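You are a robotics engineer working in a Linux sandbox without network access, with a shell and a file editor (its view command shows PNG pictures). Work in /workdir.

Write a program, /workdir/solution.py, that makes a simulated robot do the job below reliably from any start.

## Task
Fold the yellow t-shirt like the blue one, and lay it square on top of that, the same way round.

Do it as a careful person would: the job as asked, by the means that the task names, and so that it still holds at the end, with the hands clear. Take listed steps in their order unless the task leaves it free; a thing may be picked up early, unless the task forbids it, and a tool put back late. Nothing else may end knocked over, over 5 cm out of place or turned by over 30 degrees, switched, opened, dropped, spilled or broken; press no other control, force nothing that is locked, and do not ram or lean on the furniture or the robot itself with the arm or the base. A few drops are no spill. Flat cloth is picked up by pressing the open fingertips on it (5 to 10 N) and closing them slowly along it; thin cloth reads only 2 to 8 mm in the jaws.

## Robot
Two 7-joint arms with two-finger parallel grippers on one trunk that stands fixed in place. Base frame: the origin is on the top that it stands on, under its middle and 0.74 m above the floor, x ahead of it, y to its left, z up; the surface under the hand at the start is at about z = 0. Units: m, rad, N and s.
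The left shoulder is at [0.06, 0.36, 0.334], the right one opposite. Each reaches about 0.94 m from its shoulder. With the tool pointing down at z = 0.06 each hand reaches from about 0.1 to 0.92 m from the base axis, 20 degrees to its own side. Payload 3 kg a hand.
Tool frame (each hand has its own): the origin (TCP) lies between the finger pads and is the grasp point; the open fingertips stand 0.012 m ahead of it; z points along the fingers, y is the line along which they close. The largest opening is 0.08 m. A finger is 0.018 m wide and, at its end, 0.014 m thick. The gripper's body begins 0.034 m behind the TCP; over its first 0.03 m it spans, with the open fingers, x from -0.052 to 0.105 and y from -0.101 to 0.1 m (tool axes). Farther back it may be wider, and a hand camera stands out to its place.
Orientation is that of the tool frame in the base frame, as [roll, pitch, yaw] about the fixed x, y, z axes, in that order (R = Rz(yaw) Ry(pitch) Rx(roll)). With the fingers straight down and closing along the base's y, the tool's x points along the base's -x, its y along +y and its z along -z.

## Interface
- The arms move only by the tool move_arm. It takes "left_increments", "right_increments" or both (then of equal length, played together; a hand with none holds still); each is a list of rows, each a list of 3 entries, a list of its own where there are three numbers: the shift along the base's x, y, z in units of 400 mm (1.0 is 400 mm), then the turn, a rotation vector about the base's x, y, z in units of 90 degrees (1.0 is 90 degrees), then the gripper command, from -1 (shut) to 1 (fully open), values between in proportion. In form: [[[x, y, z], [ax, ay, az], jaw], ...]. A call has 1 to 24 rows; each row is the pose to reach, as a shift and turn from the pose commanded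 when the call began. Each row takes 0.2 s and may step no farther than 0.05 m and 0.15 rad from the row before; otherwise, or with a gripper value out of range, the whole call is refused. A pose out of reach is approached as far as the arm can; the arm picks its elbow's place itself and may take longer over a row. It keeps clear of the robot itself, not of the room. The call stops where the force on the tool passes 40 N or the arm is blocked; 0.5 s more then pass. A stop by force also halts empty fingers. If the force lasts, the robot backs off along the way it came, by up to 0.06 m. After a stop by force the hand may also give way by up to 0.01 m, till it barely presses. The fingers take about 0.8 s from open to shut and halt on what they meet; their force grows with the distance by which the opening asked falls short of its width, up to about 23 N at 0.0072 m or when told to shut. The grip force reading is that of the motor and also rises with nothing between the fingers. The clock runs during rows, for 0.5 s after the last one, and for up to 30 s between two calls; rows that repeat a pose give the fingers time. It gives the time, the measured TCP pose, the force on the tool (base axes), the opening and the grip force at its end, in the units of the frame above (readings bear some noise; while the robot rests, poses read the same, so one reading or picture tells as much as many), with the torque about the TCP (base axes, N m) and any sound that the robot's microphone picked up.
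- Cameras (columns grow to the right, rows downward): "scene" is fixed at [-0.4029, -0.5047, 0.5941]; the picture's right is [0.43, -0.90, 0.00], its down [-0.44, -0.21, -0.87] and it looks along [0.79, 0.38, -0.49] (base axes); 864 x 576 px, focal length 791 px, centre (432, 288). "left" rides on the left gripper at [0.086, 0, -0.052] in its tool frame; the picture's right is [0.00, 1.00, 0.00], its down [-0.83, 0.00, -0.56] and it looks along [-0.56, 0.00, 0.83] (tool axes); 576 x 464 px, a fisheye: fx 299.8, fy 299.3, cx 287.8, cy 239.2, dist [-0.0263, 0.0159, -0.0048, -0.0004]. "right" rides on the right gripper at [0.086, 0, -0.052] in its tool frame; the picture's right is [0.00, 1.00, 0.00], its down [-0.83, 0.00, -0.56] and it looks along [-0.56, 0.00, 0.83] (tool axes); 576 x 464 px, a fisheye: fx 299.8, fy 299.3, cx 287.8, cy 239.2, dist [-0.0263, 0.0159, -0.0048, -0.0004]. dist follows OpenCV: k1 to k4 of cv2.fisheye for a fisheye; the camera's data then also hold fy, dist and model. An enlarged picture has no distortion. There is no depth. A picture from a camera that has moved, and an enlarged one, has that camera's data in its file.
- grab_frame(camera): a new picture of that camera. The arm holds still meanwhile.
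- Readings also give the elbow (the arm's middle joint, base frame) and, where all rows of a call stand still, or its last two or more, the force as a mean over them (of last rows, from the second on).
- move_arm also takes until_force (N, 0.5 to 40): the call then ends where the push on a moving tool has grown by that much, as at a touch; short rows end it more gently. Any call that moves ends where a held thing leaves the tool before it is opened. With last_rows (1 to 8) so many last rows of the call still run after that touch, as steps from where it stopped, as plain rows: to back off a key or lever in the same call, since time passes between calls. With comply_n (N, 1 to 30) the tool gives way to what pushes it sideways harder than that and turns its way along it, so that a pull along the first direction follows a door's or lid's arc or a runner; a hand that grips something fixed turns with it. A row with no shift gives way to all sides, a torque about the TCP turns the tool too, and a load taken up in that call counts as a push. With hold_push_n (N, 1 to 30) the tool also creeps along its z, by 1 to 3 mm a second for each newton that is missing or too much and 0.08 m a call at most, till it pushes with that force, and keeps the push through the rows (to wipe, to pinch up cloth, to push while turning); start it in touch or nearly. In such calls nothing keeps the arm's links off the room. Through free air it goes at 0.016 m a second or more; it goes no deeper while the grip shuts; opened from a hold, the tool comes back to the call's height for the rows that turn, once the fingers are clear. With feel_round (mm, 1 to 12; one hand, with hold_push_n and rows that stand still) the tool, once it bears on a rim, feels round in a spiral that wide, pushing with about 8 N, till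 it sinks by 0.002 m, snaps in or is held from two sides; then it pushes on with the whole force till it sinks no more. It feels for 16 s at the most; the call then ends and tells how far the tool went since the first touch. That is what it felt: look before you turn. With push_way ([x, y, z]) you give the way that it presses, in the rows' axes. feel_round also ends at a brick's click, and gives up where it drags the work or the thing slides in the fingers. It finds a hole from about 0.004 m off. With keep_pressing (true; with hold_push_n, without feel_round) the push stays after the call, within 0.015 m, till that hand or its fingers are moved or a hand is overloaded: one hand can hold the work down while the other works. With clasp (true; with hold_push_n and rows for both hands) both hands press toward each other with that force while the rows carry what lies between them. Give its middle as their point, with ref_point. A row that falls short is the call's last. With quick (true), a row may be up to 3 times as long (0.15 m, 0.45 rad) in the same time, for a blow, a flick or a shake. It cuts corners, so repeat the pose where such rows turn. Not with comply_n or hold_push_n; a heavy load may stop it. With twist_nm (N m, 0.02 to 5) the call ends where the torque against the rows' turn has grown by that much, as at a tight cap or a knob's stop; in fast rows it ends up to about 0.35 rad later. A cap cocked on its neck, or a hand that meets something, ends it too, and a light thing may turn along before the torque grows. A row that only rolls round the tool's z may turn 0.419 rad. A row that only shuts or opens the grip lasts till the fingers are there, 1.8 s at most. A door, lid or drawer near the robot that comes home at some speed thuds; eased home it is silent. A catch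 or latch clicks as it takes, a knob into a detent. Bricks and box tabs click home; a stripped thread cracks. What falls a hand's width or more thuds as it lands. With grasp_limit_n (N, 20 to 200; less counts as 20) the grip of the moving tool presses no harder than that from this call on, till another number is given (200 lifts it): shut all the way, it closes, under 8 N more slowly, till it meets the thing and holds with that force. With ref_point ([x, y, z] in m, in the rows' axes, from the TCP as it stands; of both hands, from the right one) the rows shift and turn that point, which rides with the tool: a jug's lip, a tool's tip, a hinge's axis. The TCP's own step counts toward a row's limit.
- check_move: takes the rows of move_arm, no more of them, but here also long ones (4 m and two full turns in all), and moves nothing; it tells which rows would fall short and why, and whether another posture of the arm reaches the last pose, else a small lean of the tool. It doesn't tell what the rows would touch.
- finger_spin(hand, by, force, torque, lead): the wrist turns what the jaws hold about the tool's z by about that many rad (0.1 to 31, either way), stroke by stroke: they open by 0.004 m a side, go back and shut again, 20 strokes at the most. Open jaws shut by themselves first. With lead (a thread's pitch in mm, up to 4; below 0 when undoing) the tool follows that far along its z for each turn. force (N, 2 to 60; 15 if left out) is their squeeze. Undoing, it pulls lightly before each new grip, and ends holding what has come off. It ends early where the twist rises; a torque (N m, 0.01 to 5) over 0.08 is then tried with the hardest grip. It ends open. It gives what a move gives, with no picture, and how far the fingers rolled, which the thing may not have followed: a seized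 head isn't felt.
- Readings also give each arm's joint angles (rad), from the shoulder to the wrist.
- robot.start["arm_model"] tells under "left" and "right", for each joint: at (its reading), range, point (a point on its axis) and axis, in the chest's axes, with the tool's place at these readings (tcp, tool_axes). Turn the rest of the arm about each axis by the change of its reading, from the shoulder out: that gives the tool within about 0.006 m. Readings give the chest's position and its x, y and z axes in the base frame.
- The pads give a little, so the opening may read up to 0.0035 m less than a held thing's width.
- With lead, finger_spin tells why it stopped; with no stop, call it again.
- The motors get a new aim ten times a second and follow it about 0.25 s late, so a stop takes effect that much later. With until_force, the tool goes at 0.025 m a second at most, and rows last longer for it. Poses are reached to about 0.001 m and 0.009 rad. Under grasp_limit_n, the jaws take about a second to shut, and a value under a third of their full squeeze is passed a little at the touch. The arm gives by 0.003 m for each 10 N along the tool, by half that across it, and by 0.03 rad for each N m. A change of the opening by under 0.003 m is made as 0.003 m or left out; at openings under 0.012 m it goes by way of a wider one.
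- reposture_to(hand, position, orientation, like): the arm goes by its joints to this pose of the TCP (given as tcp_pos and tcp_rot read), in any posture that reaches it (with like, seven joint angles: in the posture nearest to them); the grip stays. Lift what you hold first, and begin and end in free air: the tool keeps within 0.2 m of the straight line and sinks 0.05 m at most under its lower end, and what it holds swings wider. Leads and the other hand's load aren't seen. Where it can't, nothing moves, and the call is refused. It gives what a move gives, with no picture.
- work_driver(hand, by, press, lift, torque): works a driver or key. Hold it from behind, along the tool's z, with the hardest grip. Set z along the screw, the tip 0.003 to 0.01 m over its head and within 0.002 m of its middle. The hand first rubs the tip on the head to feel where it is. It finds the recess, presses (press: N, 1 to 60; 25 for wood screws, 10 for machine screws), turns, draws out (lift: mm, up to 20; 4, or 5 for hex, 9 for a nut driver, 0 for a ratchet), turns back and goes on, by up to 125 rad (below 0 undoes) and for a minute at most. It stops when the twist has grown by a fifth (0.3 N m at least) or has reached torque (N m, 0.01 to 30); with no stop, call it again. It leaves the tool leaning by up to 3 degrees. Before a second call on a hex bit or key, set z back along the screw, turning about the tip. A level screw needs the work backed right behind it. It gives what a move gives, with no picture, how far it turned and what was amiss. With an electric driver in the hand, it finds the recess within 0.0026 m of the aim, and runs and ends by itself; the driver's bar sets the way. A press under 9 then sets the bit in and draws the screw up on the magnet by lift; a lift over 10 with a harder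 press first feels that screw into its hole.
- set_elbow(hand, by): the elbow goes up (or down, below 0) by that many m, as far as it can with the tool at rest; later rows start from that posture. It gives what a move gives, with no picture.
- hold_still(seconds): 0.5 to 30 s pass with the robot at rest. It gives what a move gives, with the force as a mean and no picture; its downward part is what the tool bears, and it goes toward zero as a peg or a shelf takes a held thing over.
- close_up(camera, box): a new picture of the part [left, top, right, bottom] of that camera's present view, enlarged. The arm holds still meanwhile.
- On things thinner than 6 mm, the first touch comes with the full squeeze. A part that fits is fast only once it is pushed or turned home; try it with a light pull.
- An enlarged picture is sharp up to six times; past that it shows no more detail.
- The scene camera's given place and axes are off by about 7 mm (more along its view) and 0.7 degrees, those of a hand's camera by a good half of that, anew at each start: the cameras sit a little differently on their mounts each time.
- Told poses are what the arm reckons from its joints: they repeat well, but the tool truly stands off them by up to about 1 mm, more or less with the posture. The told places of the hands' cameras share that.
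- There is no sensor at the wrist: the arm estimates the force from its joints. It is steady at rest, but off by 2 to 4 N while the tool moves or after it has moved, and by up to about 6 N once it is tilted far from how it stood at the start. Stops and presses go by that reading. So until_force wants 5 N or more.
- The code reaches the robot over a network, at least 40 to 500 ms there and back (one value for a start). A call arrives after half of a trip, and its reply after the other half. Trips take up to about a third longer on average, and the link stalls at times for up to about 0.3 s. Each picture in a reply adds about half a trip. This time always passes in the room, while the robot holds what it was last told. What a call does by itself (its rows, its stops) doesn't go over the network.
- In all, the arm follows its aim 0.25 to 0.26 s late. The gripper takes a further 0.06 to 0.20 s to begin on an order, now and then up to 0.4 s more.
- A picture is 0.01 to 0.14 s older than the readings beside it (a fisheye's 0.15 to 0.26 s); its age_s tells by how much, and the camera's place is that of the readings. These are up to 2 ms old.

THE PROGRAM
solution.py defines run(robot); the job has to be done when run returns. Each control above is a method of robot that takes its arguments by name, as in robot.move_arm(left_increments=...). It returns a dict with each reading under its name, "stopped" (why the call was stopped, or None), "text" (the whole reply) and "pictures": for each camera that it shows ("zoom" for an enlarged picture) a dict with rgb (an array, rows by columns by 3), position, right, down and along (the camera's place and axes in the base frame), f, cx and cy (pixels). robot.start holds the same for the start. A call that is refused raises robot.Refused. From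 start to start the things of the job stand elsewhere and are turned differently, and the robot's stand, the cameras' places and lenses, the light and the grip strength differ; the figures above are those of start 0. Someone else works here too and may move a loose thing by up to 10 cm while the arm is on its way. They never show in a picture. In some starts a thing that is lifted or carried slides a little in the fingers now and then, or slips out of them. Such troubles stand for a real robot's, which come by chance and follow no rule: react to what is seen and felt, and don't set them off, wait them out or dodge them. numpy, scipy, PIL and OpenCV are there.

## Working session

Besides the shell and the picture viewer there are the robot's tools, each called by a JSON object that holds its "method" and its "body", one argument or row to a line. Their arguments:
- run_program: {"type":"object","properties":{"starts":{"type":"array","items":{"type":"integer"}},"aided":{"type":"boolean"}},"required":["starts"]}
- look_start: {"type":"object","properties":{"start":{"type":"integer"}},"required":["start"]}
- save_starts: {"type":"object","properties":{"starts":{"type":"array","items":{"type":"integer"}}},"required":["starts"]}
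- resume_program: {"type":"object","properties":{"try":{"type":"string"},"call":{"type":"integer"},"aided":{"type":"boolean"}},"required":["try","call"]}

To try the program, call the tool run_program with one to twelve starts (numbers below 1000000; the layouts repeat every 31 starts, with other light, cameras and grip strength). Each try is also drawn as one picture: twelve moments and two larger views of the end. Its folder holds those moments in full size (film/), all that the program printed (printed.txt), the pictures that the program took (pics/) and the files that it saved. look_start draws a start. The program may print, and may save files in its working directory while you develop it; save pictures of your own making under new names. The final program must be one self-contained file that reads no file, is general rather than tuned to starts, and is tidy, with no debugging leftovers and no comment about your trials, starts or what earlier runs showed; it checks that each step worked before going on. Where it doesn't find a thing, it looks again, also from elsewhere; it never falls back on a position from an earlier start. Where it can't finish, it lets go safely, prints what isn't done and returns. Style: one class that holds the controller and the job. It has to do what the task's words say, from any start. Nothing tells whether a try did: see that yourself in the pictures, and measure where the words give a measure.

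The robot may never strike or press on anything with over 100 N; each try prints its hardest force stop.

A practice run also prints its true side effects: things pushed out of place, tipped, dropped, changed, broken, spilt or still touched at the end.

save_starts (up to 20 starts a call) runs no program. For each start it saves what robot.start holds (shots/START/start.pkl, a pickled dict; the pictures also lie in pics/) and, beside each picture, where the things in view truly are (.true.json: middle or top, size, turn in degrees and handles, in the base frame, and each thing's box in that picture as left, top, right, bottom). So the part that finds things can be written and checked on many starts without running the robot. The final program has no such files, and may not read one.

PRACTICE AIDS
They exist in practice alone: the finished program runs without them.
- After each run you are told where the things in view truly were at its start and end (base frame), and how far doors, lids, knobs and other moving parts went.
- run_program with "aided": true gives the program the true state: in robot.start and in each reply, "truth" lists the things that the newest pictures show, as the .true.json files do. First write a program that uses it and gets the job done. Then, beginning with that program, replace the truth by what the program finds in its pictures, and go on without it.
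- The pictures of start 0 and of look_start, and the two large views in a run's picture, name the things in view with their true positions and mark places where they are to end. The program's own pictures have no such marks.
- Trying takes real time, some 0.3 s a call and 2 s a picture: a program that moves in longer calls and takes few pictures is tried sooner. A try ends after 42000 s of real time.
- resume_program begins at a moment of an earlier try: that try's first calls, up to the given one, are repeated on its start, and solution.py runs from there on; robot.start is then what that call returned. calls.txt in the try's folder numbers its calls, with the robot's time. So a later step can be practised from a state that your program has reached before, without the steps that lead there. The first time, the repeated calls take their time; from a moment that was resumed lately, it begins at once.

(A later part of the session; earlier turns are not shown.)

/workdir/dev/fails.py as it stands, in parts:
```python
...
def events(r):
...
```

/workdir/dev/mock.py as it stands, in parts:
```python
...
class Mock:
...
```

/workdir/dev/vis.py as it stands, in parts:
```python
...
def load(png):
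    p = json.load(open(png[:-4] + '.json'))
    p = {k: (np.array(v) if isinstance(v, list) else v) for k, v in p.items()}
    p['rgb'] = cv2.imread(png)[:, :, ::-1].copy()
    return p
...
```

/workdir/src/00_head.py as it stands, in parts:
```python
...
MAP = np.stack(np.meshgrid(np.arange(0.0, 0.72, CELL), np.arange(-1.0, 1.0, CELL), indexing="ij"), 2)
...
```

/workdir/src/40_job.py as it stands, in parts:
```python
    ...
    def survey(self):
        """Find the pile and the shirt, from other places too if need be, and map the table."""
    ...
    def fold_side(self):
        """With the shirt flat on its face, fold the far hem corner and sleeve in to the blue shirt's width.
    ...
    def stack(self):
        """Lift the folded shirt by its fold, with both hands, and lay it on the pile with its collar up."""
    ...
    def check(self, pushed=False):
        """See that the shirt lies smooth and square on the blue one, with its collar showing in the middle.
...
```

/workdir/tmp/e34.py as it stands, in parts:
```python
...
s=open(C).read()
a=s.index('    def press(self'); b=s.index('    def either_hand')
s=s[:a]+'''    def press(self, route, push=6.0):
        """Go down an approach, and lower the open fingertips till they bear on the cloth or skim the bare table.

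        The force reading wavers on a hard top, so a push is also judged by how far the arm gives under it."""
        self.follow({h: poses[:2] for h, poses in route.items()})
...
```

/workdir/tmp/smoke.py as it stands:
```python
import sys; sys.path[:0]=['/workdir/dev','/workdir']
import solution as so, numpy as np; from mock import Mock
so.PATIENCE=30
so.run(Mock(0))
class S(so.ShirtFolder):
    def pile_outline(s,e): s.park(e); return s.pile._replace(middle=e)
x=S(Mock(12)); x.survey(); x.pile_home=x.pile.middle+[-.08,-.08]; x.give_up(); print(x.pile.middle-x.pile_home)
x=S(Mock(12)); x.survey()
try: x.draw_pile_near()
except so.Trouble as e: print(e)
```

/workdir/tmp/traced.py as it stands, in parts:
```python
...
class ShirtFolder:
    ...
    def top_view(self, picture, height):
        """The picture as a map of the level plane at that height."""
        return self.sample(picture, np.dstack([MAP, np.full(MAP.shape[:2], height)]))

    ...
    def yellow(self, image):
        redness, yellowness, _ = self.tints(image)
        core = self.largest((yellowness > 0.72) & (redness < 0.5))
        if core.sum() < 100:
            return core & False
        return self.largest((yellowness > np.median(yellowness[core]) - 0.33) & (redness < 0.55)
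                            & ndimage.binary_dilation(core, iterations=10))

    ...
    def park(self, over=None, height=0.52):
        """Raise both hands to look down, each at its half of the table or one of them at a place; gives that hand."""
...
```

```bash
cd /workdir; cat dev/mock.py | cut -c1-190; sed -n 1,40p dev/dryall.py | cut -c1-190
```

```text
"""offline stand-in for the robot: kinematics only"""
import sys, pickle; sys.path.insert(0,'/workdir/dev')
import numpy as np, kin
from scipy.spatial.transform import Rotation as Rot
class Mock:
    class Refused(Exception): pass
    def __init__(s, start):
        s.n = start
        s.start = pickle.load(open(f'/workdir/shots/{start}/start.pkl','rb'))
        s.q = {h: np.array(s.start[h+'_joint angles'])[None] for h in ('left','right')}; s.t = 0; s.hist=[]
    def reply(s):
        r = dict(stopped=None, time=s.t, text='')
        for h, sd in (('left',1),('right',-1)):
            _,_,t,R = kin.fk(s.q[h], sd)
            r[h+'_tcp_pos']=t[0].tolist(); r[h+'_tcp_rot']=Rot.from_matrix(R[0]).as_euler('xyz').tolist(); r[h+'_joint angles']=s.q[h][0].tolist()
            r[h+'_width']=0.006; r[h+'_ft_force']=[0,0,max(0,(0.018-t[0][2])*3000)]; r[h+'_grip_force']=20
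        return r
    def move_arm(s, **kw):
        for h, sd in (('left',1),('right',-1)):
            rows = kw.get(h+'_increments')
            if not rows: continue
            _,_,t,R = kin.fk(s.q[h], sd); last=(np.zeros(3),Rot.identity())
            for sh, tu, j in rows:
                sh=np.array(sh)*.4; tu=Rot.from_rotvec(np.array(tu)*np.pi/2)
                assert np.linalg.norm(sh-last[0])<=(.15 if kw.get('quick') else .05) and (tu*last[1].inv()).magnitude()<=(.45 if kw.get('quick') else .15), 'step'
                last=(sh,tu)
                p=t[0]+sh
                if kw.get('until_force'): p[2]=max(p[2],0.014)
                s.q[h]=kin.ik(s.q[h],sd,p,tu.as_matrix()@R[0])
            n=len(rows)
        s.t += .2*n+.7
        return s.reply()
    def reposture_to(s, hand, position, orientation, like):
        s.q[hand]=kin.ik(np.array(like,float), 1 if hand=='left' else -1, np.array(position), Rot.from_euler('xyz',orientation).as_matrix(), it=20); s.t+=2
        return s.reply()
    def hold_still(s, seconds): s.t+=seconds; return s.reply()
    def grab_frame(s, camera):
        import glob, vis
        p = vis.load(f'/workdir/surv/{s.n}/{camera}.png')
        return dict(pictures={camera: p}, time=s.t, truth=s.truth)
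    def close_up(s, camera, box):
        r = s.grab_frame(camera); r['pictures']['zoom'] = r['pictures'][camera]; return r
    truth = [dict(name='yellow', own_corners=[[.25,-.6,0],[.48,-.55,0],[.48,-.2,0],[.1,-.3,0]], neck=[.3,-.18,0], top_z=0.01)]
"""kinematic dry run of the late stages on every layout with synthetic masks"""
import sys, os, time; sys.path[:0]=['/workdir/dev','/workdir']
import numpy as np, cv2
import solution as so; from mock import Mock
from solution import *
def poly(c):
    m=np.zeros(MAP.shape[:2],np.uint8); cv2.fillPoly(m,[np.round(((np.array(c)-MAP[0,0])/CELL)[:,::-1]).astype(np.int32)],1); return m>0
class S(getattr(so,os.environ.get('CLS','Dev'))):
    def peek(s,t): pass
    def shot(s,*a,**k): pass
    def look(s,height=0):
        s.park(MAP[s.mask].mean(0)); s.shirt_at=MAP[s.mask].mean(0); s.view=None; return None,s.mask
    moved=None
    def survey(s):
        at=s.shirt_at; super().survey()
        if hasattr(s,'mask'): s.shirt_at=at
        if s.moved is not None: s.room=np.maximum(s.beyond(s.pile,MAP),0)
    def find_pile(s,p):
        r=super().find_pile(p); return r._replace(middle=s.moved) if r and s.moved is not None else r
    def pile_outline(s,e): s.park(e); return s.pile._replace(middle=e)
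    def check(s,*a,**k): s.park(s.pile.middle)
    def end_shift(s,*a): return np.zeros(2)
    def neckline(s,*a): return 0.1,np.zeros(2)
    def blue_shows(s,side):
        s.park(s.pile.middle + axes_of(s.pile.heading) @ [0, side * 0.33], 0.3); return 1
    def follow(s,route,step=0.045):
        for p in route.values():
            low=p[p[:,2]<0.12]
            if len(low): s.tilt=max(getattr(s,'tilt',0),np.abs(low[:,4:6]).max())
        super().follow(route,step)
    def plan(s,*a,**k):
        s.cost,r=super().plan(*a,**k); return s.cost,r
    def clear(s,options,*a,**k):
        s.seen=[]
        try: r=super().clear(options,*a,**k)
        except NoWay: s.noway+=1; raise
        c,w=min(q for q in s.seen if q[1]<.02); s.note+=f' {c:.1f}'; s.worst=max(s.worst,w); s.top=max(getattr(s,'top',0),c); return r
    def trace(s,*w,**k):
        if w[0]=='plan': s.seen.append((k['cost'],k['worst']))
        if w[0]=='film': return
```

```bash
cd /workdir; cat > tmp/t59.py <<'EOF'
import sys,time; sys.path[:0]=['/workdir/dev','/workdir']
from fails import events
import vis, solution as so, numpy as np; from mock import Mock
np.set_printoptions(precision=3,suppress=True)
class Out(Exception): pass
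class S(so.ShirtFolder):
    def look(s,height=.004):
        if not s.queue: raise Out
        p=vis.load(s.files[s.queue.pop(0)]); m=s.yellow(s.top_view(p,height)); s.shirt_at=so.MAP[m].mean(0); s.park(s.shirt_at); return p,m
    def turn_over(s,a,b): print('   turn',a.place,b.place,b.least); super().turn_over(a,b)
for st,seq,fail in ((193,[550,223,235,246],1),(199,[55,377,389,401],1),(197,[1073,56,69,860,871],1),(200,[913,1053,1065],1),(199,[55,67,77],0),(202,[286,297,310],1)):
    x=S(Mock(st%31)); x.survey(); x.files=events(f'058_{st}')[1]; x.queue=list(seq); x.failures=fail; print(st)
    try: x.fold_side(); print('   folded',x.queue,x.face_up,x.failures)
    except (so.Trouble,Out) as e: print('  ',repr(e),x.queue)
x=S(Mock(203%31)); x.survey(); x.files=events('058_203')[1]; zs=sorted(x.files); x.queue=zs[-2:]+zs[-1:]; x.collar=-np.pi/2
x.survey=lambda:None; x.stack(); x.check(); print(x.aim); x.check(pushed=True); print('ok')
EOF
OMP_NUM_THREADS=1 python tmp/t59.py & OMP_NUM_THREADS=1 python tmp/smoke.py > tmp/a.txt 2>&1; wait; tail -5 tmp/a.txt
```

```text
193
   turn [ 0.446 -0.566] [ 0.426 -0.216] 0.0008
   turn [ 0.414 -0.578] [ 0.39  -0.214] 0.003
   turn [ 0.396 -0.534] [ 0.382 -0.17 ] 0.0032
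   folded [] -0.9456821265592839 0
199
   turn [0.508 0.41 ] [0.434 0.064] 0.0008
   turn [0.484 0.42 ] [0.398 0.068] 0.003
   turn [0.456 0.402] [0.366 0.048] 0.0032
   folded [] -1.7203807884281412 0
197
   turn [0.536 0.184] [ 0.506 -0.168] 0.0008
   turn [ 0.476 -0.258] [0.45  0.102] 0.003
   folded [860, 871] -0.2517244814412132 0
200
   turn [0.5   0.496] [0.472 0.15 ] 0.0008
   turn [0.484 0.524] [0.452 0.168] 0.003
   turn [0.45  0.486] [0.41 0.13] 0.0032
   Out() []
199
   turn [0.48  0.424] [0.378 0.076] 0.0032
   Mess('the shirt does not come to lie flat') [77]
202
   turn [0.46  0.148] [ 0.482 -0.198] 0.0008
   turn [0.396 0.162] [ 0.414 -0.208] 0.003
   folded [] -1.117918709592478 0
[-0.     0.006]
ok
Not done: the yellow shirt does not lie neatly folded on the blue one.
Not done: the yellow shirt does not lie neatly folded on the blue one.
Nor is all put back: no clear way for the arms.
[0.08 0.08]
the pile does not slide into reach
```

```bash
cd /workdir; cp solution.py tmp/final_059.py; rm -rf tmp/src_059; cp -r src tmp/src_059; grep -n "^PATIENCE" solution.py; grep -c trace solution.py
```

```text
58:PATIENCE = 2600
0
```

{"method": "run_program", "body": {
  "starts": [224,228,204,205,206,207]
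}}

```text
start 224: the program ran to its end; ended at 1675 s after 585 calls; force stops 0; side effects: none; picture: runs/059_start224/film.png
truly, at the start (base frame, m): yellow t-shirt middle [0.241, -0.138, 0.022], its own corners (two of the hem, then the upper outer ends) [[0.287, -0.107, 0.003], [0.238, -0.145, 0.002], [0.198, -0.082, 0.001], [0.303, -0.245, 0.002]], the middle of its top edge [0.201, -0.18, 0.002], 22% lying open; folded blue t-shirt middle [0.33, 0.235, 0.031], turned 95.0 degrees; folded white t-shirt middle [0.318, 0.228, 0.01], turned 93.0 degrees
truly, at the end (base frame, m): yellow t-shirt middle [0.341, 0.238, 0.057], its own corners (two of the hem, then the upper outer ends) [[0.269, 0.145, 0.043], [0.253, 0.315, 0.051], [0.287, 0.3, 0.06], [0.287, 0.272, 0.073]], the middle of its top edge [0.22, 0.247, 0.043], 28% lying open
Step check has failed: the shirt is not folded neatly.
Step fold_side has failed: a pinch caught too little.
Step check has failed: the shirt does not lie square on the pile.
Step shake_out has failed: a pinch caught too little.
Done: the yellow shirt lies folded on the blue one.

start 228: the program ran to its end; ended at 1799 s after 606 calls; force stops 0; side effects: none; picture: runs/059_start228/film.png
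truly, at the start (base frame, m): yellow t-shirt middle [0.149, -0.141, 0.022], its own corners (two of the hem, then the upper outer ends) [[0.098, -0.163, 0.003], [0.154, -0.136, 0.002], [0.18, -0.204, 0.001], [0.109, -0.025, 0.002]], the middle of its top edge [0.196, -0.108, 0.002], 22% lying open; folded blue t-shirt middle [0.305, -0.464, 0.031], turned -122.0 degrees; folded white t-shirt middle [0.313, -0.461, 0.01], turned -124.0 degrees
truly, at the end (base frame, m): yellow t-shirt middle [0.284, -0.451, 0.056], its own corners (two of the hem, then the upper outer ends) [[0.395, -0.448, 0.049], [0.349, -0.526, 0.045], [0.361, -0.425, 0.074], [0.276, -0.491, 0.053]], the middle of its top edge [0.392, -0.489, 0.046], 25% lying open
Step fold_side has failed: the shirt does not come to lie flat.
Step check has failed: the shirt does not lie square on the pile.
Step check has failed: the shirt is not folded neatly.
Done: the yellow shirt lies folded on the blue one.

start 204: the program ran to its end; ended at 355 s after 117 calls; force stops 0; side effects: none; picture: runs/059_start204/film.png
truly, at the start (base frame, m): yellow t-shirt middle [0.277, -0.188, 0.022], its own corners (two of the hem, then the upper outer ends) [[0.332, -0.188, 0.003], [0.271, -0.192, 0.002], [0.272, -0.118, 0.001], [0.269, -0.311, 0.002]], the middle of its top edge [0.22, -0.201, 0.002], 22% lying open
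truly, at the end (base frame, m): yellow t-shirt middle [0.358, 0.229, 0.056], its own corners (two of the hem, then the upper outer ends) [[0.258, 0.158, 0.046], [0.272, 0.289, 0.044], [0.318, 0.291, 0.052], [0.311, 0.274, 0.068]], the middle of its top edge [0.242, 0.221, 0.044], 26% lying open
Done: the yellow shirt lies folded on the blue one.

start 205: the program ran to its end; ended at 1820 s after 651 calls; force stops 1, the hardest at 40 N; side effects: none; picture: runs/059_start205/film.png
truly, at the start (base frame, m): yellow t-shirt middle [0.187, 0.121, 0.022], its own corners (two of the hem, then the upper outer ends) [[0.133, 0.111, 0.003], [0.193, 0.125, 0.002], [0.204, 0.053, 0.001], [0.173, 0.243, 0.002]], the middle of its top edge [0.24, 0.143, 0.002], 22% lying open; wooden peg middle [0.466, 0.69, 0.012], turned -87.0 degrees; wooden peg middle [0.49, 0.69, 0.012], turned 88.0 degrees; peg tin middle [0.49, 0.69, 0.018], turned -90.0 degrees; wooden peg middle [0.513, 0.69, 0.012], turned -92.0 degrees
truly, at the end (base frame, m): yellow t-shirt middle [0.2, -0.172, 0.057], its own corners (two of the hem, then the upper outer ends) [[0.244, -0.058, 0.048], [0.299, -0.184, 0.043], [0.226, -0.091, 0.068], [0.233, -0.191, 0.059]], the middle of its top edge [0.304, -0.126, 0.043], 26% lying open
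Step shake_out has failed: the shirt slipped from the fingers.
Step fold_side has failed: the shirt does not come to lie flat.
Step fold_side has failed: the shirt does not come to lie flat.
Step fold_side has failed: the shirt does not come to lie flat.
Step fold_side has failed: the shirt does not come to lie flat.
Step fold_side has failed: a pinch caught too little.
Step fold_side has failed: a pinch caught too little.
Step fold_in_half has failed: a pinch caught too little.
Step stack has failed: a hand fell short of its way.
Step stack has failed: a pinch caught too little.
Step stack has failed: a pinch caught too little.
Done: the yellow shirt lies folded on the blue one.

start 206: the program ran to its end; ended at 1531 s after 499 calls; force stops 0; side effects: none; picture: runs/059_start206/film.png
truly, at the start (base frame, m): yellow t-shirt middle [0.177, -0.062, 0.022], its own corners (two of the hem, then the upper outer ends) [[0.139, -0.102, 0.003], [0.179, -0.055, 0.002], [0.231, -0.107, 0.001], [0.094, 0.029, 0.002]], the middle of its top edge [0.207, -0.012, 0.002], 21% lying open; folded blue t-shirt middle [0.255, -0.501, 0.031], turned -73.0 degrees; folded white t-shirt middle [0.264, -0.49, 0.01], turned -76.0 degrees
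truly, at the end (base frame, m): yellow t-shirt middle [0.257, -0.518, 0.059], its own corners (two of the hem, then the upper outer ends) [[0.308, -0.432, 0.043], [0.346, -0.541, 0.048], [0.282, -0.449, 0.062], [0.295, -0.504, 0.05]], the middle of its top edge [0.363, -0.47, 0.042], 29% lying open
Step fold_in_half has failed: a pinch caught too little.
Step check has failed: the collar does not show in the middle.
Step check has failed: the shirt is not folded neatly.
Step fold_side has failed: a pinch caught too little.
Done: the yellow shirt lies folded on the blue one.

start 207: the program ran to its end; ended at 1479 s after 535 calls; force stops 0; side effects: none; picture: runs/059_start207/film.png
truly, at the start (base frame, m): yellow t-shirt middle [0.23, -0.145, 0.022], its own corners (two of the hem, then the upper outer ends) [[0.278, -0.117, 0.003], [0.227, -0.151, 0.002], [0.191, -0.087, 0.001], [0.285, -0.255, 0.002]], the middle of its top edge [0.188, -0.184, 0.002], 22% lying open
truly, at the end (base frame, m): yellow t-shirt middle [0.206, 0.152, 0.056], its own corners (two of the hem, then the upper outer ends) [[0.108, 0.074, 0.024], [0.114, 0.225, 0.045], [0.158, 0.206, 0.063], [0.124, 0.154, 0.062]], the middle of its top edge [0.104, 0.173, 0.043], 26% lying open
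Step check has failed: the shirt is not folded neatly.
Step check has failed: the shirt is not of the blue one's size.
Done: the yellow shirt lies folded on the blue one.
```

```bash
cd /workdir; ls; cat dev/review.py; ls -d runs/* 2>/dev/null | tail -12; ls -d */ 
```

```text
__pycache__
dev
pics
runs
shots
solution.py
src
start0
surv
tmp
"""review.py RUN_START... : packet before and after each carry with the check's measures"""
import sys,re; sys.path[:0]=['/workdir/dev','/workdir/tmp']
import numpy as np, cv2, glob, vis, os
open('/workdir/tmp/traced.py','w').write(''.join(open(f).read() for f in sorted(glob.glob('/workdir/src/[0-4]*.py'))))
from traced import *
np.set_printoptions(precision=3,suppress=True,linewidth=200)
class X(ShirtFolder):
    def __init__(s): s.out={}
    def rim_of(s,b): return None
    def trace(s,*w,**k):
        k.pop('lines',0); s.out[w[0]]=k
    def look(s,height=.004): return s.p,s.yellow(s.top_view(s.p,height))
    def inspect(s,level,slack=0):
        try: return super().inspect(level,slack)
        except Mess: s.out['bad']=1; p,m=s.look(level+.01); return p,m,s.fit_box(m,s.collar)
def crop(x,p,mid,head,z,lab,box=None,R=.16,N=300):
    g=np.stack(np.meshgrid(np.linspace(R,-R,N),np.linspace(R,-R,N),indexing='ij'),2)@axes_of(head).T+mid
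    im=np.ascontiguousarray(x.sample(p,np.dstack([g,np.full(g.shape[:2],z)]))[...,::-1]); cv2.putText(im,lab,(4,14),0,.45,(255,0,255),1)
    if box is not None:
        h=(np.array([box.width,box.length])/2/R*N/2).astype(int); cv2.rectangle(im,tuple(N//2-h),tuple(N//2+h),(255,255,0),1)
    return im
if __name__=='__main__':
  ims=[]
  for r in sys.argv[1:]:
    d=f"/workdir/runs/{r.replace('_','_start')}"; x=X(); x.pile=None
    calls=[l.split() for l in open(d+'/calls.txt')]
    zs=[int(c[0]) for c in calls if c[3]=='close_up']
    holds=[int(c[0]) for i,c in enumerate(calls) if c[3]=='hold_still' and float(c[1])-float(calls[i-1][1])>1.45 and calls[i-1][3]=='move_arm' and all(k[3]=='move_arm' for k in calls[i+1:i+4])]
    files=dict(zip(zs,sorted(glob.glob(d+'/pics/*_zoom.png'),key=lambda f:int(os.path.basename(f).split('_')[0]))))
    def pic(n): return vis.load(files[n])
    for h in holds:
        before=[z for z in zs if z<h]; after=[z for z in zs if z>h]
        if not after: continue
        for z in before[::-1][:8]:
            pl=x.find_pile(pic(z))
            if pl and abs(pic(z)['position'][1]-pl.middle[1])<.2: x.pile=pl; break
        if x.pile is None: continue
        x.p=pic(after[0]); m=x.look(.045)[1]
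        if not m.any() or np.linalg.norm(MAP[m].mean(0)-x.pile.middle)>.09: continue
        pb=pic(before[-1]); mb=x.yellow(x.top_view(pb,.01)); best=None
        for a in (np.pi/2,-np.pi/2):
            b=x.fit_box(mb,a)
        # collar heading of the packet: the strip's collar end is where the earlier strip ended
        ps=[z for z in before[::-1] if np.ptp(MAP[x.yellow(x.top_view(pic(z),.006))][:,1],axis=0)>.36][:1] if 0 else []
        for z in before[::-1]:
            ms=x.yellow(x.top_view(pic(z),.006))
            if ms.any() and np.ptp(MAP[ms][:,1])>.37: ps=z; break
        sb=x.fit_box(ms,np.pi/2)
        x.out={}; x.collar=x.pile.heading
        try: x.check(); res='OK'
        except Mess as e: res=str(e)
        o=x.out; c=o['check']; bb=x.bounds(mb,b.heading)
        print(f"{r} {after[0]:4d} t={calls[h][1]} head={x.pile.heading:.2f} pile={np.array(x.pile[2:])} strip={np.array(sb[2:])} pre={np.array(b[2:])}/{np.array(bb[2:])} | box={o['packet']['box'][3:]} over={o['packet']['over']:.3f} fill={o['packet']['fill']:.3f} size={c['size']} front={c['front']:.2f} off={c['offset']} bare={c['bare']:.3f} miss={c['miss']:.3f} rough={c['rough']:.3f} turn={c['turn']:.2f} shift={o['square']['shift']} {'NOTNEAT ' if 'bad' in o else ''}{res}",flush=True)
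        ims.append(np.vstack([crop(x,pic(ps),sb.middle,0,.006,f'{r} {ps}',R=.24)[60:240],crop(x,pb,b.middle,0,.01,f'{r} {before[-1]}')[30:270],crop(x,x.p,x.pile.middle,x.pile.heading,.045,f"{r[4:]} {after[0]} {'NEAT!' if 'bad' in o else ''}{res[-18:]}",x.pile)]))
  np.save('tmp/review.npy',np.array(ims))
  for k in range(0,len(ims),12):
    part=ims[k:k+12]; part+=[ims[0]*0]*(-len(part)%6)
    cv2.imwrite(f'tmp/r{k//12}.png',np.vstack([np.hstack(part[i:i+6]) for i in range(0,len(part),6)]))
runs/058_start198
runs/058_start199
runs/058_start200
runs/058_start201
runs/058_start202
runs/058_start203
runs/059_start204
runs/059_start205
runs/059_start206
runs/059_start207
runs/059_start224
runs/059_start228
__pycache__/
dev/
pics/
runs/
shots/
src/
start0/
surv/
tmp/
```

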